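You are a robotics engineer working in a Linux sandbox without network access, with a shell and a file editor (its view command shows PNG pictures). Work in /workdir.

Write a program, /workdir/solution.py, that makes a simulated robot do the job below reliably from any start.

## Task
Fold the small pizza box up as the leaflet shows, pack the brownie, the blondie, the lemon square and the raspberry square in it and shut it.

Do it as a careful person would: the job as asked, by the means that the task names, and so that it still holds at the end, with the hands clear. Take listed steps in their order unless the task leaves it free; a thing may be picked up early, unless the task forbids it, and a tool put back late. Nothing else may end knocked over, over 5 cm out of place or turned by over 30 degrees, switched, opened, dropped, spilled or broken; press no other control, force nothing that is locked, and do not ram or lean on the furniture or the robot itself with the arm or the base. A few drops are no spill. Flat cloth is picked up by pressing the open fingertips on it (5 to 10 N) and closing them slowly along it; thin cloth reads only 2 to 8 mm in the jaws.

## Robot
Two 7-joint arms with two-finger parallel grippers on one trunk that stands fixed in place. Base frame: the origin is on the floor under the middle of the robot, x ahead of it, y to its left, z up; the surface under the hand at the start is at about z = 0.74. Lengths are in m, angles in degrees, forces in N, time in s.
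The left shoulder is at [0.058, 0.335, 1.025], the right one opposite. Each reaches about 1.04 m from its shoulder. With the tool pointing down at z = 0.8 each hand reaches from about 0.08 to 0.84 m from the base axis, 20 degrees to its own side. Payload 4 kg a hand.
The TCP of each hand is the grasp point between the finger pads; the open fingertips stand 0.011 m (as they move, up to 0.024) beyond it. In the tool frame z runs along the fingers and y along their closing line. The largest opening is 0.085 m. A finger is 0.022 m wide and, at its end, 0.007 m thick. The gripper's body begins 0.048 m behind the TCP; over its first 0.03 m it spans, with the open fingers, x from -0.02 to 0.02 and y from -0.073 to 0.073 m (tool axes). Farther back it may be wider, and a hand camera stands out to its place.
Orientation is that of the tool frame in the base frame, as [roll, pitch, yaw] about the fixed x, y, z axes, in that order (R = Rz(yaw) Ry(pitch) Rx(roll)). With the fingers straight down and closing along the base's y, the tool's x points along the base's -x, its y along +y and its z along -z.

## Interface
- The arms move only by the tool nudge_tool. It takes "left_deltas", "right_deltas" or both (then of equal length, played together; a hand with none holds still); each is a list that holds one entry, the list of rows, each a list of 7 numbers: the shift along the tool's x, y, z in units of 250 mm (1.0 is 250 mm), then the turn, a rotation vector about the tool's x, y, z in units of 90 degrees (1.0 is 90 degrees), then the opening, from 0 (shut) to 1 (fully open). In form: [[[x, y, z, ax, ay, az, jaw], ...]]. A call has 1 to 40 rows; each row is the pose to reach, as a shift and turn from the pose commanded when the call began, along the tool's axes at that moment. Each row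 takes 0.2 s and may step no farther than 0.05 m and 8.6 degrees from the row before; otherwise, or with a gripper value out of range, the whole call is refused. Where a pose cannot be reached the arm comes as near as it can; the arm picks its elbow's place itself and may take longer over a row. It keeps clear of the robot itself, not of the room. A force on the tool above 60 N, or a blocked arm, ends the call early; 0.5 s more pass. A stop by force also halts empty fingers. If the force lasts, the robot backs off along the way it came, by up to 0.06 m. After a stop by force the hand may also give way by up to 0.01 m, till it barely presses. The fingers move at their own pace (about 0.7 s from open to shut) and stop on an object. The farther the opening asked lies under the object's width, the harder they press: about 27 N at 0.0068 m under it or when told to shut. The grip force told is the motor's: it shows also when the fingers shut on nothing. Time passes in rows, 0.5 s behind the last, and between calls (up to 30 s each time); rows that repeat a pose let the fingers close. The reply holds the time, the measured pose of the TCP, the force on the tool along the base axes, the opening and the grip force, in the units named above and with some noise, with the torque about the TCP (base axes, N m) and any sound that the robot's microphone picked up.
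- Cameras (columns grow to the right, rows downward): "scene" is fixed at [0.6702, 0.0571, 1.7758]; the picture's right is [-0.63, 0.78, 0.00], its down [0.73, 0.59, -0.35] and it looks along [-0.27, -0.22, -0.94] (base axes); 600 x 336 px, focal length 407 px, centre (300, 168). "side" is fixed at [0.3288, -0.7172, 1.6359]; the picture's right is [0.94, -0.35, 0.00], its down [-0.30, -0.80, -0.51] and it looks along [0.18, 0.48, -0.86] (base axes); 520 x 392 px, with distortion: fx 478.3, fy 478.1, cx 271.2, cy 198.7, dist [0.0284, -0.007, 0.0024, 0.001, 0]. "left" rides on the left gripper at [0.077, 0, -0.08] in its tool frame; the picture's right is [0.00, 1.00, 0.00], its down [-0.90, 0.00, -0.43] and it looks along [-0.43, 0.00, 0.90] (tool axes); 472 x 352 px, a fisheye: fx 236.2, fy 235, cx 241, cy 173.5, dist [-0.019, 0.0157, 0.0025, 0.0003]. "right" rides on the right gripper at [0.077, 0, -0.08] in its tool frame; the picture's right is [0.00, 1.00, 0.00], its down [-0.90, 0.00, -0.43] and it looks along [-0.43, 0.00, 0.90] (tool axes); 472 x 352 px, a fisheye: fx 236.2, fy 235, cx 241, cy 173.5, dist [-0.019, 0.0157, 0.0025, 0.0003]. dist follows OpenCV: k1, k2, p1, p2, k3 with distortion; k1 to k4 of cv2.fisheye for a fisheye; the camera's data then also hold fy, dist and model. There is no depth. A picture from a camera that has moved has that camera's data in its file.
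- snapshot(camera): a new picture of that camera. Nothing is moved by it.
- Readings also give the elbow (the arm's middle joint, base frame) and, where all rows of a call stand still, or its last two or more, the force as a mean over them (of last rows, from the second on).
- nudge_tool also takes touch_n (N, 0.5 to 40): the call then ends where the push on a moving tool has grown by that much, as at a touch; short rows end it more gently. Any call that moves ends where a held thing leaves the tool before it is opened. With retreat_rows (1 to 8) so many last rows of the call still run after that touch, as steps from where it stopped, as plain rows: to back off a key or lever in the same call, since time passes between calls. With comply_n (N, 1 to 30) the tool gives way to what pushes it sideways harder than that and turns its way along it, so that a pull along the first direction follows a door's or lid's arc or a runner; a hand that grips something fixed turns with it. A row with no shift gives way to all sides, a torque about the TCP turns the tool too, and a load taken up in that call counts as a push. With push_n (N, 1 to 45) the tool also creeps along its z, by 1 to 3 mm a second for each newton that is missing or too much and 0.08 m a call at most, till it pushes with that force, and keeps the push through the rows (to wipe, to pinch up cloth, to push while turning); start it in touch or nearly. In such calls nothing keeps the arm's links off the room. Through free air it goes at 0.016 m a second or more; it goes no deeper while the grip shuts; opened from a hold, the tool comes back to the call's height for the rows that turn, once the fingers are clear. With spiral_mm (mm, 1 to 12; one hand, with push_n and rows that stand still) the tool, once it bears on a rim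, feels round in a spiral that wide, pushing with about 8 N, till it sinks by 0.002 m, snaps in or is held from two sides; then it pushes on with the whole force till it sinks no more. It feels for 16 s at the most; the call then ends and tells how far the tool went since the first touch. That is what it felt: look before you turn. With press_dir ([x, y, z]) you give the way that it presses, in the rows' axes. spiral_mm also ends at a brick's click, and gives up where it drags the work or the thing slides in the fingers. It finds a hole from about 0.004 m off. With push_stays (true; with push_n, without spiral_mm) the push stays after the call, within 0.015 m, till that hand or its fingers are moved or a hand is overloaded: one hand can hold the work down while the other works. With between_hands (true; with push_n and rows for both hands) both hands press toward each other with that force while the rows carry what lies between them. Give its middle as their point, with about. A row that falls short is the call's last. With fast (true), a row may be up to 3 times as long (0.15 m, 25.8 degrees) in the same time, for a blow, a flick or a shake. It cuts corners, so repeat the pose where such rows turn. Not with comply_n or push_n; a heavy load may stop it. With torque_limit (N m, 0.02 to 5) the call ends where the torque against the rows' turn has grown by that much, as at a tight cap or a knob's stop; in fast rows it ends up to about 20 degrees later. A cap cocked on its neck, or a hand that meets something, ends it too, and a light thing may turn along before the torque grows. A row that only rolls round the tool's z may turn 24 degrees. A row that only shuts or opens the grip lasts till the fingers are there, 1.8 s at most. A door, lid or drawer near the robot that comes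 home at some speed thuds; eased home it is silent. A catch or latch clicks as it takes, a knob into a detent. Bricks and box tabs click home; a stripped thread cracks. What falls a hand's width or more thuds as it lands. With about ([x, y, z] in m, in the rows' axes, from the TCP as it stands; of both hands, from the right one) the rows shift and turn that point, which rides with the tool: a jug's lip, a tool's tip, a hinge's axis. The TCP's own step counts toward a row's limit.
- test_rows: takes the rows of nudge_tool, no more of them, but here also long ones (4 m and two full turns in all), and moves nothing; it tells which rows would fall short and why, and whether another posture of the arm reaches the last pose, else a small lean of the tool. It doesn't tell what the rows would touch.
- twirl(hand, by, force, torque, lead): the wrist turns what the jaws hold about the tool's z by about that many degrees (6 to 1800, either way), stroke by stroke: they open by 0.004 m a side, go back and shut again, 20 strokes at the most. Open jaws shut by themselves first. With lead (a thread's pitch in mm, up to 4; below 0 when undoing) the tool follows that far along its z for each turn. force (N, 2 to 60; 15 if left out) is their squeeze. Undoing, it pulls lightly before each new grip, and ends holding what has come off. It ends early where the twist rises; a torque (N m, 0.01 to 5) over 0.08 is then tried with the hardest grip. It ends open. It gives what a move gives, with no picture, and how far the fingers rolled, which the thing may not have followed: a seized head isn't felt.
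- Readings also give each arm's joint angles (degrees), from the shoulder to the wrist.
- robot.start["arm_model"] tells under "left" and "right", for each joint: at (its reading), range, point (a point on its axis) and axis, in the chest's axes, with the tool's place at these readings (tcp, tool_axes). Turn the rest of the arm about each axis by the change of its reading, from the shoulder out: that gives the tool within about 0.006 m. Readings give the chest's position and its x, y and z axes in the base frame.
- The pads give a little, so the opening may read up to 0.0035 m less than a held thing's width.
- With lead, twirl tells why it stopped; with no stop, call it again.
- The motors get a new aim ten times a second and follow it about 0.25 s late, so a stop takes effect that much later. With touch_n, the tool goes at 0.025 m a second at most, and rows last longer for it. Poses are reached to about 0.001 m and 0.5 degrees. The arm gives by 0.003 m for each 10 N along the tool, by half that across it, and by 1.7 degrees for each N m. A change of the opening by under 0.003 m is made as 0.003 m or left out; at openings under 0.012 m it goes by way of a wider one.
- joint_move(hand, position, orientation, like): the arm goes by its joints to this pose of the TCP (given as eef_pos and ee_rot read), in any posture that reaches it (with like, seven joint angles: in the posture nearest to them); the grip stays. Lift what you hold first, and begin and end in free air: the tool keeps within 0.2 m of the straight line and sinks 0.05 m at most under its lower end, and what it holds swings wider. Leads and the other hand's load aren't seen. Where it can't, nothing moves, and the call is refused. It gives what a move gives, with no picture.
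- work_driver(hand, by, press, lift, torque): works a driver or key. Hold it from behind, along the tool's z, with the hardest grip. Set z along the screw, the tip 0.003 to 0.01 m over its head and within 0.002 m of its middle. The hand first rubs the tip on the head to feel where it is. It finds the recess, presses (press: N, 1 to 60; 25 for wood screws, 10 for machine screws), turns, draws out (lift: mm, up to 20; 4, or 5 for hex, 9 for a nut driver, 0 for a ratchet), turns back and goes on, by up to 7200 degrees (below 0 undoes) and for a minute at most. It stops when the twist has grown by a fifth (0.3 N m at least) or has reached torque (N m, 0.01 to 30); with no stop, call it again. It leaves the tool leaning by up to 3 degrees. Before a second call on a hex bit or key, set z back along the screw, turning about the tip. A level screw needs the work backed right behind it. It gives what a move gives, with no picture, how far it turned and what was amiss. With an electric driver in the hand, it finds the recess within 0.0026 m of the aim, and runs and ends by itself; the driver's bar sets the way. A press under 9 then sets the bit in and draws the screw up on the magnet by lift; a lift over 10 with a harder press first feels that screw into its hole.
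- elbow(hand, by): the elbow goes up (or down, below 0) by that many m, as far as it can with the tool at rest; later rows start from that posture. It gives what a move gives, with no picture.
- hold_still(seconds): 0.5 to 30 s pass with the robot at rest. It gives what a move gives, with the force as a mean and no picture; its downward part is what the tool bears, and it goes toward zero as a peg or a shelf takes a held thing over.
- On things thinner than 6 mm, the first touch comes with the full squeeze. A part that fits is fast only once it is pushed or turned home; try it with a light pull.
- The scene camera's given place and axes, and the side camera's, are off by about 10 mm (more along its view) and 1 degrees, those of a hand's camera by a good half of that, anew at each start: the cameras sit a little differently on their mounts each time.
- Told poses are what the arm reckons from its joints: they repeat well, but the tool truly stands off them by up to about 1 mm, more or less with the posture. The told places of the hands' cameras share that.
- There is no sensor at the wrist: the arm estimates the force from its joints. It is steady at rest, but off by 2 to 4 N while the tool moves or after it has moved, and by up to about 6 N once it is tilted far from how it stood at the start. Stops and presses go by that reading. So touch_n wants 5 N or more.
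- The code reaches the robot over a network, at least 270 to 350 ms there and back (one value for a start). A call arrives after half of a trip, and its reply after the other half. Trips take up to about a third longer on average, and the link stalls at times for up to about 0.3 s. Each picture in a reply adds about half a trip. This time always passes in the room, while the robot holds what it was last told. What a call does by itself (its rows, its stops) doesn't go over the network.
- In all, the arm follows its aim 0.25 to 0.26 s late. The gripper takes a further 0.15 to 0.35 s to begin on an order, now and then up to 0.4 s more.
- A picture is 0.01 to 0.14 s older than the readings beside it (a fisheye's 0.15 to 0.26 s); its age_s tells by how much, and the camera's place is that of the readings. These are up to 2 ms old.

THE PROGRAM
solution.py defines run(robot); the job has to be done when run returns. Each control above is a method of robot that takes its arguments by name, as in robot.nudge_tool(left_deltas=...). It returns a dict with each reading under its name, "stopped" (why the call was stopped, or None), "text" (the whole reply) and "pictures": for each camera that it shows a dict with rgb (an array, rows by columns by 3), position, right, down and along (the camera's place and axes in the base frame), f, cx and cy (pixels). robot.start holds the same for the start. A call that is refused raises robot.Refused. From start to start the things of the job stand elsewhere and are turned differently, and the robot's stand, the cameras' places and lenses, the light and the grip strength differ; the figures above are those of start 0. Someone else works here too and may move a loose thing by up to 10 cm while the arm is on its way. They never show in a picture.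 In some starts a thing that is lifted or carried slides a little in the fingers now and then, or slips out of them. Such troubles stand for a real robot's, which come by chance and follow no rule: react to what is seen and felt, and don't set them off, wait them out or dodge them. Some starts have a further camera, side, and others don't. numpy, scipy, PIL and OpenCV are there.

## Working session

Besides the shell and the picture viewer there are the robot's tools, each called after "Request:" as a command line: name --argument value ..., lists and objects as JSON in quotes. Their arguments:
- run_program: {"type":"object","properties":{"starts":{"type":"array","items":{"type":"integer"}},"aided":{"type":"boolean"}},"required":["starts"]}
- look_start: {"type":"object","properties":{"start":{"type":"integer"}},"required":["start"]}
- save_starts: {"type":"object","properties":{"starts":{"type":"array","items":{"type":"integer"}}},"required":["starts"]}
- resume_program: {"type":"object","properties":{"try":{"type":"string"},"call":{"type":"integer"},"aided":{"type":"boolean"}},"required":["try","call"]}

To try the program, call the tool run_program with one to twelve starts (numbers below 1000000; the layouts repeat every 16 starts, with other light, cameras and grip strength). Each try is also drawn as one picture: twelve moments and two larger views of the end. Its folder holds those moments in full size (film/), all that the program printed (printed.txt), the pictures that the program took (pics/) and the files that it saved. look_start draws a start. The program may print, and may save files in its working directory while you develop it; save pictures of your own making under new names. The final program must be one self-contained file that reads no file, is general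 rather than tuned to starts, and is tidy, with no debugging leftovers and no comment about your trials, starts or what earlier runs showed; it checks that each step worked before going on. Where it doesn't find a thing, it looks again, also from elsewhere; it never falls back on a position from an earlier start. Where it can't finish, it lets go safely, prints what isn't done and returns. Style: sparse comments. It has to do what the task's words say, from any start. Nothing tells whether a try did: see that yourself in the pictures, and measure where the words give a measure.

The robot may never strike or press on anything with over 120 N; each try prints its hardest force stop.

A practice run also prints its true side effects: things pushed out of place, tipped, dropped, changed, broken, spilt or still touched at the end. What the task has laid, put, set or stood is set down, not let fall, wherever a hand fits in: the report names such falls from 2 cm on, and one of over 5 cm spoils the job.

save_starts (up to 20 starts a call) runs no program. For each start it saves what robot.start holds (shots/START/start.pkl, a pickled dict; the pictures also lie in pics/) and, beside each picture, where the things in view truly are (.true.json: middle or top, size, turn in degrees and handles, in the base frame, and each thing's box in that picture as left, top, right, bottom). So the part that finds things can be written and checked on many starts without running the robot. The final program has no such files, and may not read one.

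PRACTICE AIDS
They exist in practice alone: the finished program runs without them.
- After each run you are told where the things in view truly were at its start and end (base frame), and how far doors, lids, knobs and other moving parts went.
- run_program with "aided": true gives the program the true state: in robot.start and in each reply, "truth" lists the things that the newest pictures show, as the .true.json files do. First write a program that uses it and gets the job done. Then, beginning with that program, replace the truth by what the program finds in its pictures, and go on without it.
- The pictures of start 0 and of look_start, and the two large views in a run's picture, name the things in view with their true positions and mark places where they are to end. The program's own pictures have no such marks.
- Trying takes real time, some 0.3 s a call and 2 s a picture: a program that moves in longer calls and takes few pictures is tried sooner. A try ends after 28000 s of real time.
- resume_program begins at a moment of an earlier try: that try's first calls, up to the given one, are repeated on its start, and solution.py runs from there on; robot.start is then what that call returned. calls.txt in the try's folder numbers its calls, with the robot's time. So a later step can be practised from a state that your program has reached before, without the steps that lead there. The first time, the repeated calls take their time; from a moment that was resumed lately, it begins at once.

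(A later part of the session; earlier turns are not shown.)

```bash
cd /workdir; cat src/a_model* src/b_view*
```

```text
"""Fold a small pizza box from its flat blank, pack four cakes in it and shut it."""
import re
from collections import namedtuple
from functools import partial
from itertools import product

import cv2
import numpy as np
from scipy.ndimage import map_coordinates
from scipy.spatial.transform import Rotation

X, Y, Z = np.eye(3)
HANDS = ('left', 'right')
TABLE = 0.74

# Box frame: origin under the middle of the base, y toward the front wall, z up.
CARD = 0.003
SIDE, EAR, WALL, RISE, RIM = 0.0864, 0.088, 0.0915, 0.051, 0.0069
WING, FLAP = 0.0825, 0.3155
SIDE_LENGTH, INNER_LENGTH, WING_LENGTH, FLAP_LENGTH = 0.051, 0.048, 0.0424, 0.0433
CAKE, CAKE_HEIGHT, BOARD = 0.052, 0.024, 0.01
SIDES = {1: 'far side', -1: 'near side'}
WINGS = {1: 'far wing', -1: 'near wing'}
EARS = {(1, 1): 'far front ear', (1, -1): 'far back ear', (-1, 1): 'near front ear', (-1, -1): 'near back ear'}


class Setback(Exception):
    """A step did not work out and has to be tried again."""


def cosd(a):
    return np.cos(np.radians(a))


def sind(a):
    return np.sin(np.radians(a))


def rot(axis, degrees):
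    return Rotation.from_rotvec(np.asarray(axis, float) * np.radians(degrees)).as_matrix()


def wrap(angle, period=360):
    return (angle + period / 2) % period - period / 2


class Panel:
    """A piece of the blank, with points along its outline; it rises about its crease."""

    def __init__(self, parent, crease, out, corners):
        self.parent = parent
        self.crease = np.r_[crease, CARD / 2]
        self.axis = np.cross(np.r_[out, 0.0], Z)
        corners = np.c_[corners, np.full(len(corners), CARD / 2)]
        points, tangents, plain = [], [], []
        for a, b in zip(corners, np.roll(corners, -1, axis=0)):
            length = np.linalg.norm(b - a)
            count = max(1, round(length / 0.006))
            for k in range(count):
                points.append(a + (b - a) * k / count)
                tangents.append((b - a) / length)
                plain.append(k > 0)
        self.points, self.tangents, self.plain = np.array(points), np.array(tangents), np.array(plain)


def make_panels():
    def band(y0, y1, half0, half1=None):
        half1 = half1 or half0
        return [(-half0, y0), (half0, y0), (half1, y1), (-half1, y1)]

    top, inner = WALL + RISE, WALL + RISE + RIM
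    end = inner + INNER_LENGTH
    tabbed = [(0.083, inner), (0.0812, end), (0.066, end), (0.065, end + 0.0028), (0.031, end + 0.0028), (0.03, end)]
    panels = {
        'base': Panel(None, (0, 0), (0, 1), band(-WALL, WALL, SIDE)),
        'front wall': Panel('base', (0, WALL), (0, 1), band(WALL, top, SIDE)),
        'wall top': Panel('front wall', (0, top), (0, 1), band(top, inner, 0.083)),
        'inner wall': Panel('wall top', (0, inner), (0, 1), tabbed + [(-x, y) for x, y in tabbed[::-1]]),
        'back wall': Panel('base', (0, -WALL), (0, -1), band(-WALL, -top, SIDE)),
        'lid': Panel('back wall', (0, -top), (0, -1), band(-top, -FLAP, WING)),
        'flap': Panel('lid', (0, -FLAP), (0, -1), band(-FLAP, -FLAP - FLAP_LENGTH, 0.078, 0.0653))}
    for s in (1, -1):
        edge = SIDE + SIDE_LENGTH
        panels[SIDES[s]] = Panel('base', (s * SIDE, 0), (s, 0),
                                 [(s * SIDE, -EAR), (s * edge, -EAR), (s * edge, EAR), (s * SIDE, EAR)])
        wing = [(WING, -0.1475), (0.1, -0.158), (0.1156, -0.1767), (0.1249, -0.199), (0.1249, -0.2928), (WING, -0.3095)]
        panels[WINGS[s]] = Panel('lid', (s * WING, 0), (s, 0), np.array(wing) * (s, 1))
        for t in (1, -1):
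            ear = [(0.0885, EAR), (0.1355, EAR), (0.1355, 0.1303), (0.1242, 0.1473), (0.0885, 0.1473)]
            panels[EARS[s, t]] = Panel(SIDES[s], (0, t * EAR), (0, t), np.array(ear) * (s, t))
    return panels


PANELS = make_panels()


def arrange(state):
    """Turn and shift of every panel in the base frame, for the box's place and crease angles."""
    frames = {None: (rot(Z, state['yaw']), np.array([state['x'], state['y'], TABLE]))}
    for name, panel in PANELS.items():
        turn, shift = frames[panel.parent]
        if state.get(name):
            bend = rot(panel.axis, state[name])
            turn, shift = turn @ bend, shift + turn @ (panel.crease - bend @ panel.crease)
        frames[name] = turn, shift
    return frames


def outlines(state):
    """Outline points on both faces of all panels, and the outlines' directions."""
    frames = arrange(state)
    faces, tangents = [], []
    for name, panel in PANELS.items():
        turn, shift = frames[name]
        middle = panel.points @ turn.T + shift
        faces.append([middle - turn[:, 2] * CARD / 2, middle + turn[:, 2] * CARD / 2])
        tangents.append(panel.tangents @ turn.T)
    return np.concatenate(faces, axis=1), np.concatenate(tangents)


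OWNER = np.concatenate([[name] * len(panel.points) for name, panel in PANELS.items()])
PLAIN = np.concatenate([panel.plain for panel in PANELS.values()])
CUTS = np.cumsum([len(panel.points) for panel in PANELS.values()])[:-1]


BLOOM = 0.33  # pixels by which bright card spreads over the darker table


class View:
    """One picture with its camera. `mount` corrects the told camera: shift in m, turn in degrees."""

    def __init__(self, picture, name, mount):
        self.picture, self.name, self.mount = picture, name, mount
        self.rgb = np.asarray(picture['rgb'], np.float32)
        self.axes = np.array([picture[k] for k in ('right', 'down', 'along')], float)
        smooth = cv2.GaussianBlur(self.rgb, (0, 0), 0.7) + 6
        self.warmth = np.log(smooth[..., 0] / smooth[..., 2])
        lit = self.warmth[smooth.max(axis=2) > 50]
        cold, warm = np.percentile(lit, [6, 94])
        self.cold, self.warm = np.clip(cold, -0.7, -0.25), np.clip(warm, 0.35, 0.8)
        self.level = (self.warmth - self.cold) / (self.warm - self.cold)
        self.table = self.level < 0.27
        self.card = self.level > 0.73

    def camera(self, mount=None):
        mount = self.mount if mount is None else mount
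        axes = Rotation.from_rotvec(np.radians(mount[3:])).as_matrix() @ self.axes
        return np.array(self.picture['position']) + mount[:3] @ self.axes, axes

    def project(self, points, mount=None):
        lens = self.picture
        position, axes = self.camera(mount)
        x, y, z = np.moveaxis((points - position) @ axes.T, -1, 0)
        r = np.maximum(np.hypot(x, y), 1e-9)
        if lens.get('model') == 'fisheye':
            angle = np.arctan2(r, z)
            inside = np.minimum(angle, 1.3)
            scale = angle * np.polyval([*lens['dist'][::-1], 1], inside ** 2) / r
        else:
            scale = 1 / np.maximum(z, 1e-3)
        return np.stack([lens['cx'] - 0.5 + lens['f'] * x * scale,
                         lens['cy'] - 0.5 + lens.get('fy', lens['f']) * y * scale], axis=-1)

    def sample(self, image, pixels, outside=np.nan):
        return map_coordinates(image.astype(np.float32), [pixels[..., 1], pixels[..., 0]], order=1, cval=outside)

    def silhouette(self, pixels):
        mask = np.zeros(self.level.shape, np.uint8)
        for panel in np.split(np.round(pixels * 16).astype(np.int32), CUTS, axis=1):
            for ring in (*panel, np.concatenate([panel[0], panel[1][::-1]])):
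                cv2.fillPoly(mask, [ring], 1, shift=4)
        return mask

    def match(self, state, span):
        """Pairs the outline's points that should show against the table with edges in the picture.

        Also counts the points that the picture contradicts, with table inside them or card outside.
        """
        faces, tangents = outlines(state)
        pixels = self.project(faces)
        mask = self.silhouette(pixels)
        along = self.project(faces[0] + tangents * 1e-3) - pixels[0]
        normal = along[:, ::-1] * (1, -1) / (np.linalg.norm(along, axis=1)[:, None] + 1e-9)
        index, normal = np.tile(np.arange(len(normal)), 2), np.concatenate([normal, -normal])
        face = (((pixels[1] - pixels[0])[index] * normal).sum(axis=1) > 0).astype(int)
        spot = pixels[face, index]
        free = PLAIN[index]
        for step in (2, 5):
            free = free & (self.sample(mask, spot + normal * step, 1) < 0.1)
        index, face, spot, normal = index[free], face[free], spot[free], normal[free]

        steps = np.arange(-span - 3, span + 3.1, 0.5)
        profile = self.sample(self.level, spot[:, None] + normal[:, None] * steps[:, None])
        before, after = profile[:, 6:-7], profile[:, 7:-6]
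        crossing = (before >= 0.5) & (after < 0.5) & (profile[:, :-13] > 0.68) & (profile[:, 13:] < 0.3)
        distance = np.where(crossing, np.abs(steps[6:-7]), np.inf)
        best = distance.argmin(axis=1)
        rows = np.nonzero(crossing.any(axis=1))[0]
        high, low = before[rows, best[rows]], after[rows, best[rows]]
        offset = steps[6:-7][best[rows]] + 0.5 * (high - 0.5) / (high - low) - BLOOM
        wrong = (profile[:, :7] < 0.27).all(axis=1) | (profile[:, -7:] > 0.73).all(axis=1)
        return face[rows], index[rows], normal[rows], spot[rows] + normal[rows] * offset[:, None], wrong.sum()

    def agreement(self, state):
        """Card pixels under the model less table pixels under it."""
        mask = self.silhouette(self.project(outlines(state)[0])) > 0
        return int(self.card[mask].sum()) - int(self.table[mask].sum())


def fit(views, state, free, spans=(12, 8, 5, 3, 3), mounts=()):
    """Moves the model onto the edges. `free` maps the state's keys that may change to their uncertainty.

    Returns the new state and the share of edges that lie on the model.
    """
    keys = list(free)
    spread = np.array([free[k] for k in keys] + [0.006, 0.006, 0.006, 0.7, 0.7, 0.7] * len(mounts))
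    shared = {v.name: v.mount for v in views}
    origin = np.concatenate([[state.get(k, 0.0) for k in keys]] + [shared[name] for name in mounts])

    def unpack(change):
        values = origin + change * spread
        return {**state, **dict(zip(keys, values))}, dict(zip(mounts, values[len(keys):].reshape(-1, 6)))

    def errors(change):
        trial, moved = unpack(change)
        faces = outlines(trial)[0]
        return np.concatenate([((v.project(faces[face, index], moved.get(v.name)) - target) * normal).sum(axis=1)
                               for v, (face, index, normal, target, _) in zip(views, matches)])

    change = np.zeros(len(origin))
    for span in spans:
        matches = [v.match(unpack(change)[0], span) for v in views]
        error = errors(change)
        slope = np.stack([(errors(change + step) - error) / 1e-3 for step in np.eye(len(change)) * 1e-3], axis=1)
        step = np.zeros_like(change)
        for _ in range(6):
            rest = error + slope @ step
            weight = 0.25 / (1 + (rest / (span / 4)) ** 2)
            normal_matrix = slope.T @ (slope * weight[:, None]) + np.eye(len(change))
            step = np.linalg.solve(normal_matrix, -slope.T @ (weight * error) - change)
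        change += step
        for name, mount in unpack(change)[1].items():
            shared[name][:] = mount
    share = (np.abs(rest) < 2).sum() / max(len(rest) + sum(match[4] for match in matches), 25)
    return unpack(change)[0], share


CELL = 0.005
GRID = np.stack(np.meshgrid(np.arange(0.05, 1.0, CELL), np.arange(-1.0, 0.7, CELL), indexing='ij'), axis=-1)


def cells(points):
    """Column and row of table points in a map."""
    return ((points[..., :2] - GRID[0, 0]) / CELL)[..., ::-1]


def seen_as(views, kind):
    """Map of how many views show table, or card, at each place."""
    points = np.dstack([GRID, np.full(GRID.shape[:2], TABLE)])
    return sum(view.sample(getattr(view, kind), view.project(points), 0) for view in views)


def footprint(state):
    mask = np.zeros(GRID.shape[:2], np.uint8)
    for panel in np.split(np.round(cells(outlines(state)[0][0]) * 16).astype(np.int32), CUTS):
        cv2.fillPoly(mask, [panel], 1, shift=4)
    return mask


def search(views, state, yaws):
    """The place anywhere on the table where the model, as it is folded, best covers card."""
    card, table = seen_as(views, 'card'), seen_as(views, 'table')
    evidence = ((card - table) / np.maximum(card + table, 1)).astype(np.float32)
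    size, middle = 80, GRID[95, 170]
    evidence = np.pad(evidence, size)
    found = []
    for yaw in yaws:
        inside = footprint({**state, 'x': middle[0], 'y': middle[1], 'yaw': yaw})
        around = cv2.dilate(inside, np.ones((9, 9), np.uint8)) - inside
        template = (inside - 2.0 * around)[95 - size:96 + size, 170 - size:171 + size].astype(np.float32)
        _, score, _, (column, row) = cv2.minMaxLoc(cv2.matchTemplate(evidence, template, cv2.TM_CCORR))
        found.append((score, yaw, *GRID[row, column]))
    _, yaw, x, y = max(found)
    return {**state, 'x': x, 'y': y, 'yaw': yaw}


Cake = namedtuple('Cake', 'score place yaw colour')


def find_cakes(view, middle, reach, top):
    """Cake-sized squares at height `top` with four straight edges and a plain, warm face; the best first."""
    half = round(CAKE * 500)
    steps = np.arange(-round(reach * 1000), round(reach * 1000) + 1) / 1000
    across, along = np.meshgrid(steps, steps)
    shade = np.log(cv2.GaussianBlur(view.rgb, (0, 0), 0.6) + 10)
    found = []
    for yaw in range(-45, 45, 3):
        points = np.dstack([along, across, np.full_like(along, top)]) @ rot(Z, yaw).T + (*middle, 0)
        pixels = view.project(points).astype(np.float32)
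        image = cv2.GaussianBlur(cv2.remap(shade, pixels, None, cv2.INTER_LINEAR), (0, 0), 1.0)
        shown = cv2.remap(np.ones(shade.shape[:2], np.float32), pixels, None, cv2.INTER_LINEAR) > 0.99
        slopes, sides = np.gradient(image, axis=(0, 1)), []
        for axis, order in enumerate((1, -1)):
            normal, oblique = (np.linalg.norm(cv2.blur(slopes[k], (7, 1)[::order]), axis=2) for k in (axis, 1 - axis))
            edge = cv2.blur(normal / (normal + 0.025 + 3 * oblique), (44, 1)[::order])
            sides += [np.roll(edge, shift, axis) for shift in (-half, half)]
        colours = cv2.blur(image, (40, 40))
        mottle = np.sqrt(np.abs(cv2.blur(image ** 2, (40, 40)) - colours ** 2).mean(axis=2))
        score = 0.7 * np.mean(sides, axis=0) + 0.3 * np.min(sides, axis=0) - 1.5 * mottle
        score *= cv2.erode(shown.astype(np.uint8), np.ones((2 * half + 7,) * 2, np.uint8), borderValue=0)
        score *= (colours[..., 0] - colours[..., 2] > 0.2) & (colours[..., 0] > 3.6)
        for i, j in np.argwhere((score > 0.36) & (score == cv2.dilate(score, np.ones((21, 21), np.uint8)))):
            found.append(Cake(float(score[i, j]), points[i, j], yaw, colours[i, j]))
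    cakes = []
    for cake in sorted(found, key=lambda cake: -cake.score):
        if all(np.linalg.norm(cake.place - other.place) > CAKE * 0.9 for other in cakes):
            cakes.append(cake)
    return cakes
```

```bash
cd /workdir; cat src/c_hands* src/d_work*
```

```text
Pose = namedtuple('Pose', 'position turn opening')


def fingertip(opening):
    """How far the fingers' ends stand beyond the TCP."""
    return np.sqrt(0.0575 ** 2 - (opening / 2 - 0.0057) ** 2) - 0.033


def pointing(heading, lean=(0, 0)):
    """Tool pointing down with its camera toward `heading`, the wrist leaning toward x and y by `lean`."""
    return rot((-lean[1], lean[0], 0), 1) @ rot(Z, heading) @ np.diag([1.0, -1.0, -1.0])


def tip_at(point, turn, opening=0.0, offset=(0, 0)):
    """Pose that brings a point in the plane of the fingers' ends (tool x, y) to `point`."""
    return Pose(np.asarray(point, float) - turn @ (*offset, fingertip(opening)), turn, opening)


def shifted(pose, shift):
    return pose._replace(position=pose.position + shift)


class Arm:
    def __init__(self, start, hand):
        model = start['arm_model'][hand]
        self.at, self.points, self.axes = (np.array(model[k], float) for k in ('at', 'point', 'axis'))
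        self.axes /= np.linalg.norm(self.axes, axis=1)[:, None]
        self.chest, self.tcp = np.array(start['chest position']), np.array(model['tcp'])
        self.turn = Rotation.from_matrix(np.array(model['tool_axes']).T).as_matrix()

    def forward(self, joints):
        """TCP, tool axes and the Jacobian (shift rows, then turn rows)."""
        turn, shift, points, axes = np.eye(3), self.chest, [], []
        for axis, point, angle in zip(self.axes, self.points, joints - self.at):
            points.append(turn @ point + shift)
            axes.append(turn @ axis)
            bend = rot(axis, angle)
            turn, shift = turn @ bend, shift + turn @ (point - bend @ point)
        tcp = turn @ self.tcp + shift
        return tcp, turn @ self.turn, np.vstack([np.cross(axes, tcp - points).T, np.transpose(axes)])

    def elbow_up(self, position, turn):
        """Joint angles for a pose, with the elbow up and the third joint near -25 degrees."""
        joints = np.array([0.0, 20, -25, 90, 0, 70, 0])
        for i in range(60):
            tcp, axes, jacobian = self.forward(joints)
            error = np.r_[position - tcp, 0.3 * Rotation.from_matrix(turn @ axes.T).as_rotvec()]
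            jacobian[3:] *= 0.3
            inverse = jacobian.T @ np.linalg.inv(jacobian @ jacobian.T + 1e-4 * np.eye(6))
            step = inverse @ error
            if i < 40:
                step += (np.eye(7) - inverse @ jacobian)[:, 2] * np.radians(-25 - joints[2]) * 0.3
            joints += np.degrees(step / max(1, np.abs(step).max() / 0.3))
        return joints


class Hands:
    """Plays paths of base-frame poses. `aim` is what a hand is to hold, `told` what the robot holds for it."""

    def __init__(self, robot):
        self.robot, self.reply = robot, robot.start
        self.arms = {hand: Arm(robot.start, hand) for hand in HANDS}
        self.aim = {hand: Pose(*self.measured(hand), 0.085) for hand in HANDS}
        self.told = dict(self.aim)
        self.clicks = 0

    def call(self, name, **arguments):
        try:
            reply = getattr(self.robot, name)(**arguments)
        except self.robot.Refused as reason:
            raise Setback(reason) from reason
        if 'left_eef_pos' in reply:
            self.reply = reply
        self.clicks += sum(line.count('click') for line in reply['text'].splitlines() if 'heard' in line)
        return reply

    def wait(self, seconds):
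        self.call('hold_still', seconds=seconds)

    def measured(self, hand):
        turn = Rotation.from_euler('xyz', self.reply[hand + '_ee_rot'], degrees=True).as_matrix()
        return np.array(self.reply[hand + '_eef_pos']), turn

    def settle(self, hand):
        """Takes the measured pose as the commanded one; only for a hand that bears no load."""
        self.aim[hand] = self.told[hand] = Pose(*self.measured(hand), self.aim[hand].opening)

    def give(self, hand):
        """Metres that the tool yields per newton, as a matrix."""
        _, axes, jacobian = self.arms[hand].forward(np.array(self.reply[hand + '_joint angles']))
        return 1.5e-4 * (np.eye(3) + np.outer(axes[:, 2], axes[:, 2])) + 1e-3 * jacobian[:3] @ jacobian[:3].T

    def load(self, hand):
        """Force on the tool, from how far it has yielded."""
        return np.linalg.solve(self.give(hand), self.measured(hand)[0] - self.aim[hand].position)

    def rows(self, paths, step, turn):
        """Cuts paths of equal length into rows that the robot accepts."""
        rows = {hand: [] for hand in paths}
        for goals in zip(*paths.values()):
            legs = []
            for hand, goal in zip(paths, goals):
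                last = (rows[hand] or [self.told[hand]])[-1]
                spin = Rotation.from_matrix(last.turn.T @ goal.turn).as_rotvec(degrees=True)
                legs.append((last, goal.position - last.position, spin, goal.opening))
            count = 1 + int(max(max(np.linalg.norm(shift) / step, np.linalg.norm(spin) / turn)
                                for _, shift, spin, _ in legs) - 1e-6)
            for hand, (last, shift, spin, opening) in zip(paths, legs):
                rows[hand] += [Pose(last.position + shift * k, last.turn @ rot(spin, k), opening)
                               for k in np.arange(1, count + 1) / count]
        return rows

    def deltas(self, hand, rows):
        position, turn, _ = self.told[hand]
        return [[np.r_[turn.T @ (row.position - position) / 0.25,
                       Rotation.from_matrix(turn.T @ row.turn).as_rotvec(degrees=True) / 90,
                       np.clip(row.opening / 0.085, 0, 1)].tolist() for row in rows]]

    def move(self, left=None, right=None, step=0.04, turn=8, rest=0, **options):
        """Goes through the poses of both hands in step. Returns False if a touch ended the move."""
        paths = {hand: [path] if isinstance(path, Pose) else list(path) for hand, path in zip(HANDS, (left, right)) if path}
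        length = max(map(len, paths.values())) + rest
        while length:
            for hand in HANDS:
                if hand in paths or self.told[hand] is not self.aim[hand]:
                    path = paths.get(hand, [self.aim[hand]])
                    paths[hand] = path + path[-1:] * (length - len(path))
            rows = self.rows(paths, step, turn)
            count = min(next((i for i, row in enumerate(path) if np.trace(self.told[hand].turn.T @ row.turn) < -0.9),
                             len(path)) for hand, path in rows.items())
            count = min(count, 40)
            reply = self.call('nudge_tool', **options,
                              **{hand + '_deltas': self.deltas(hand, path[:count]) for hand, path in rows.items()})
            stop = re.search(r'stopped in row (\d+)', reply['text'])
            count = min(count, int(stop[1])) if stop else count
            for hand, path in rows.items():
                self.aim[hand] = self.told[hand] = path[count - 1]
                paths[hand], length = path[count:], len(path) - count
            for hand in HANDS:
                if reply['stopped'] or hand + ' hand out of reach' in reply['text']:
                    self.told[hand] = Pose(*self.measured(hand), self.aim[hand].opening)
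            if reply['stopped'] and 'left the tool' not in reply['text']:
                for hand in HANDS:
                    self.settle(hand)
                if 'touch_n' in options:
                    return False
                raise Setback('the arm was stopped')
        return True

    def go(self, hand, path, **options):
        return self.move(**{hand: path}, **options)

    def route(self, hand, goal, height):
        """Up to `height` over the table, across, and down; the wrist turns the way its last joint allows."""
        start = self.aim[hand]
        first, last = (pose._replace(position=np.r_[pose.position[:2], max(pose.position[2], TABLE + height + 0.024)])
                       for pose in (start, goal))
        middle = -50 if hand == 'left' else 20
        a, b = (middle + wrap(np.degrees(np.arctan2(pose.turn[1, 0], pose.turn[0, 0])) - middle)
                for pose in (start, goal))
        halfway = Pose((first.position + last.position) / 2, pointing((a + b) / 2), goal.opening)
        if abs(a - b) < 150:
            halfway = halfway._replace(turn=Rotation.from_matrix([start.turn, goal.turn]).mean().as_matrix())
        return [first, halfway, last, goal]

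    def travel(self, left=None, right=None, height=0.11):
        goals = {hand: goal for hand, goal in zip(HANDS, (left, right)) if goal}
        self.move(**{hand: self.route(hand, goal, height) for hand, goal in goals.items()}, rest=1)
        for hand in goals:
            self.settle(hand)

    def ready(self):
        """Brings both arms, high over the table, into a posture from which all the work can be reached."""
        homes = {hand: Pose(np.array([0.40, 0.28 * s, TABLE + 0.36]), self.aim[hand].turn, 0.085)
                 for hand, s in zip(HANDS, (1, -1))}
        self.travel(**homes, height=0.33)
        for hand, heading in zip(HANDS, (90, -90)):
            position = homes[hand].position
            like = self.arms[hand].elbow_up(position, pointing(heading))
            self.call('joint_move', hand=hand, position=position.tolist(), orientation=[180, 0, heading],
                      like=like.tolist())
            self.settle(hand)


PLACE = {'x': 0.01, 'y': 0.01, 'yaw': 3}
HOLD, DRAG = 32, 12  # newtons
MOST_GIVE = 0.034  # an arm that stays much farther behind its aim counts as blocked


def above(x, y, height, heading, opening=0.085):
    return Pose(np.array([x, y, TABLE + height]), pointing(heading), opening)


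class Bench:
    """Knows where the box lies and how far it is folded, and keeps it in a place that both hands reach."""

    def __init__(self, robot):
        self.hands = Hands(robot)
        self.mounts = {hand: np.zeros(6) for hand in HANDS}
        self.state, self.fixed = {}, set()
        self.table = self.clearance = self.goal = None
        self.holder = self.held = self.contact = None

    def point(self, point):
        return rot(Z, self.state['yaw']) @ point + (self.state['x'], self.state['y'], TABLE)

    def inside(self, point):
        """A point of the base frame in the box frame."""
        return (point - self.point((0, 0, 0))) @ rot(Z, self.state['yaw'])

    def pose(self, point, heading, lean=(0, 0), opening=0.0, offset=(0, 0)):
        """A fingertip pose given in the box frame."""
        return tip_at(self.point(point), rot(Z, self.state['yaw']) @ pointing(heading, lean), opening, offset)

    def resting(self, point, heading, lean=(0, 0)):
        """The shut fingers with their lowest corner at the height of `point`."""
        pose = self.pose(point, heading, lean)
        return shifted(pose, Z * (np.abs(pose.turn[2, :2]) @ (0.011, 0.007)))

    def pressed(self, hand, pose, force):
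        """What to command for the hand to bear `force` (box frame) when it is stopped at `pose`."""
        give = self.hands.give(hand) @ rot(Z, self.state['yaw']) @ force
        return shifted(pose, -give / max(1, np.linalg.norm(give) / MOST_GIVE))

    def view(self, hand):
        return View(self.hands.call('snapshot', camera=hand)['pictures'][hand], hand, self.mounts[hand])

    def refit(self, views, spans=(14, 9, 5, 3, 3)):
        folded = {name: 10 if name in EARS.values() else 4 for name in PANELS
                  if self.state.get(name) and name not in self.fixed}
        state, share = fit(views, self.state, {**PLACE, **folded}, spans)
        if share < 0.6:
            raise Setback('the box is not where it was')
        self.state = state

    def look(self, *hands):
        self.refit([self.view(hand) for hand in hands or HANDS])

    def measure(self, name, views, angles):
        """Finds a crease's angle from the silhouette; the one on record wins among equals."""
        def score(angle):
            return sum(view.agreement({**self.state, name: angle}) for view in views) - abs(angle - self.state[name])

        self.state[name] = max(angles, key=score) or 0.1
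        self.refit(views)
        return self.state[name]

    def survey(self):
        """Finds the blank, calibrates both hand cameras on it and maps the free table."""
        hands = self.hands
        hands.ready()
        views = [self.view(hand) for hand in HANDS]
        hands.travel(right=above(0.42, -0.2, 0.36, -90))
        views.append(self.view('right'))
        self.state = search(views, {}, range(-180, 180, 4))
        x, y, _ = self.point((0, -0.08, 0))
        x, y = np.clip(x, 0.36, 0.56), np.clip(y, -0.35, 0)
        tour = [('right', above(x - 0.06, y, 0.18, 0)), ('right', above(0.42, y - 0.1, 0.36, 90)),
                ('left', above(0.42, y + 0.1, 0.36, 90)), ('left', above(x - 0.06, y + 0.05, 0.18, 0)),
                ('left', above(x, y + 0.12, 0.2, -90))]
        for hand, pose in tour:
            hands.travel(**{'right': above(0.4, y - 0.3, 0.3, -90), hand: pose})
            views.append(self.view(hand))
        for mount in self.mounts.values():
            mount[:] = 0
        self.state, share = fit(views, self.state, PLACE, (20, 14, 10, 6, 4, 3, 3), HANDS)
        if share < 0.85:
            raise Setback('the flat box was not found')
        self.map_table(views)

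    def map_table(self, views):
        small = np.ones((3, 3), np.uint8)
        bare = cv2.morphologyEx((seen_as(views, 'table') > 0.5).astype(np.uint8), cv2.MORPH_OPEN, small)
        _, labels, sizes, _ = cv2.connectedComponentsWithStats(bare)
        bare = (labels == 1 + sizes[1:, cv2.CC_STAT_AREA].argmax()).astype(np.uint8)
        self.table = cv2.fillConvexPoly(np.zeros_like(bare), cv2.convexHull(cv2.findNonZero(bare)), 1)
        free = cv2.morphologyEx(bare | cv2.dilate(footprint(self.state), small), cv2.MORPH_CLOSE, small) & self.table
        taken = cv2.erode(self.table, small, iterations=3) & (1 - free)
        self.clearance = cv2.distanceTransform(1 - taken, cv2.DIST_L2, 5) * CELL

        # The room that the flat blank and the fingers around it need.
        x, y = np.meshgrid(np.arange(-40, 41) * CELL, np.arange(-80, 81) * CELL, indexing='ij')
        room = (x > -0.158) & (x < 0.175) & (y > -0.385) & (y < 0.16) | (abs(x) < 0.095) & (y > 0) & (y < 0.24)
        blocked = cv2.filter2D(1.0 - free, -1, room.astype(float))
        cost = 0.002 * blocked + np.abs(GRID - (0.45, -0.16)) @ (1, 0.7)
        self.goal = np.r_[GRID.reshape(-1, 2)[cost.argmin()], 0]

    def park(self, *hands):
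        self.holder = None if self.holder in hands else self.holder
        places = {'left': above(0.4, self.goal[1] + 0.33, 0.22, 45, 0.0),
                  'right': above(0.4, self.goal[1] - 0.33, 0.22, -45, 0.0)}
        self.hands.travel(**{hand: places[hand] for hand in hands})

    def withdraw(self):
        """Lets go and takes both hands straight up."""
        self.holder = None
        widths = {hand: self.hands.reply[hand + '_grip_width'] for hand in HANDS}
        loose = {hand: Pose(*self.hands.measured(hand), min(width + 0.012, 0.085) * (width > 0.003))
                 for hand, width in widths.items()}
        self.hands.move(**loose, rest=3)
        self.hands.travel(**{hand: pose._replace(position=np.r_[pose.position[:2], max(pose.position[2], TABLE + 0.24)])
                             for hand, pose in loose.items()})

    def regroup(self):
        """Clears the hands and finds the box anew from above."""
        self.withdraw()
        self.park(*HANDS)
        views = []
        for y, heading in ((0.05, -90), (-0.2, -90)):
            self.hands.travel(right=above(min(self.goal[0], 0.45), self.goal[1] + y, 0.34, heading))
            views.append(self.view('right'))
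        self.park('right')
        self.state = search(views, self.state, self.state['yaw'] + np.arange(-60, 61, 4))
        self.refit(views, (16, 12, 8, 5, 3, 3))

    def drag_path(self, spots):
        """Places (x, y, yaw) that lead the box to its goal by the detour that keeps it clearest of things."""
        start = np.array([self.state[k] for k in PLACE])
        goal = np.r_[self.goal[:2], start[2] - np.clip(wrap(start[2]), -50, 50)]
        rim = outlines({**self.state, 'x': 0, 'y': 0, 'yaw': 0})[0][0, ::3]
        on_table = cv2.distanceTransform(self.table, cv2.DIST_L2, 5) * CELL

        def nearness(field, points, path, margin):
            turned = (points[:, 0] + 1j * points[:, 1]) * np.exp(1j * np.radians(path[:, 2:]))
            column, row = cells(np.dstack([turned.real, turned.imag]) + path[:, None, :2]).T
            return np.maximum(margin - map_coordinates(field, [row, column], order=1), 0).max(axis=0).mean()

        def cost(path):
            length = np.linalg.norm(np.diff(path * (1, 1, 0.003), axis=0), axis=1).sum()
            return nearness(self.clearance, rim, path, 0.025) + nearness(on_table, spots, path, 0.05) + 0.02 * length

        detours = [(start + goal) / 2 + (dx, dy, (goal[2] - start[2]) * ahead)
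                   for dx, dy, ahead in product(*[np.linspace(-0.08, 0.08, 9)] * 2, (-0.5, 0, 0.5))]
        return min((np.vstack([np.linspace(start, via, 8), np.linspace(via, goal, 8)[1:]]) for via in detours),
                   key=cost)

    def astray(self, slack):
        off = np.array([self.state[k] for k in PLACE]) - self.goal
        return np.hypot(*off[:2]) > 0.012 * slack or abs(wrap(off[2])) > 3.5 * slack

    def slide(self):
        """Draws the box to its goal under a fingertip of each hand."""
        hands = self.hands
        for _ in range(4):
            if not self.astray(1):
                return
            self.park(*HANDS)
            spots = np.array(sorted([(0, 0.03, CARD), (0, -0.229, CARD)], key=lambda spot: -self.point(spot)[1]))
            square = 90 * round(self.state['yaw'] / 90)
            grips = dict(zip(HANDS, zip(spots, (70 - square, -70 - square))))
            hands.travel(**{hand: self.pose(spot + Z * 0.04, heading) for hand, (spot, heading) in grips.items()})
            self.look()
            paths = {hand: [self.pose(spot + Z * z, heading) for z in (0.01, 0)] for hand, (spot, heading) in grips.items()}
            for place in self.drag_path(spots):
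                self.state.update(zip(PLACE, place))
                for hand, (spot, heading) in grips.items():
                    paths[hand].append(self.pressed(hand, self.pose(spot, heading), Z * DRAG))
            for hand, (spot, heading) in grips.items():
                path = paths[hand]
                way = path[-1].position - path[-8].position
                length = np.linalg.norm(way) + 1e-4
                lag = way / length * min(0.8 * length + 0.005, 0.025)
                path += [shifted(path[-1], lag)] + [shifted(self.pose(spot + Z * z, heading), lag) for z in (0.01, 0.09)]
            hands.move(**paths, step=0.012, rest=1)
            self.refit([self.view(hand) for hand in HANDS], (30, 20, 12, 8, 5, 3))
        if self.astray(2):
            raise Setback('the box could not be slid into place')

    def hold(self, hand, spot, heading, lean):
        """Pins the card to the table with shut fingers, unless they do so already."""
        if (self.holder, self.held) == (hand, (spot, heading, lean)):
            return
        if self.astray(2.5):
            self.slide()
        self.park(*HANDS)
        self.hands.travel(**{hand: self.resting((*spot, 0.03), heading, lean)})
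        self.look()
        self.holder, self.held = hand, (spot, heading, lean)
        self.contact = self.resting((*spot, CARD), heading, lean)
        self.hands.go(hand, [shifted(self.contact, Z * 0.008), self.contact, self.bracing(0 * Z)], step=0.006)
        if self.hands.load(hand)[2] < HOLD / 2:
            raise Setback('the hand does not hold the box')

    def bracing(self, push):
        """The holding hand's pose that takes half of the other hand's sideways `push` off the table's friction."""
        return self.pressed(self.holder, self.contact, Z * HOLD + push * (0.5, 0.5, 0))
```

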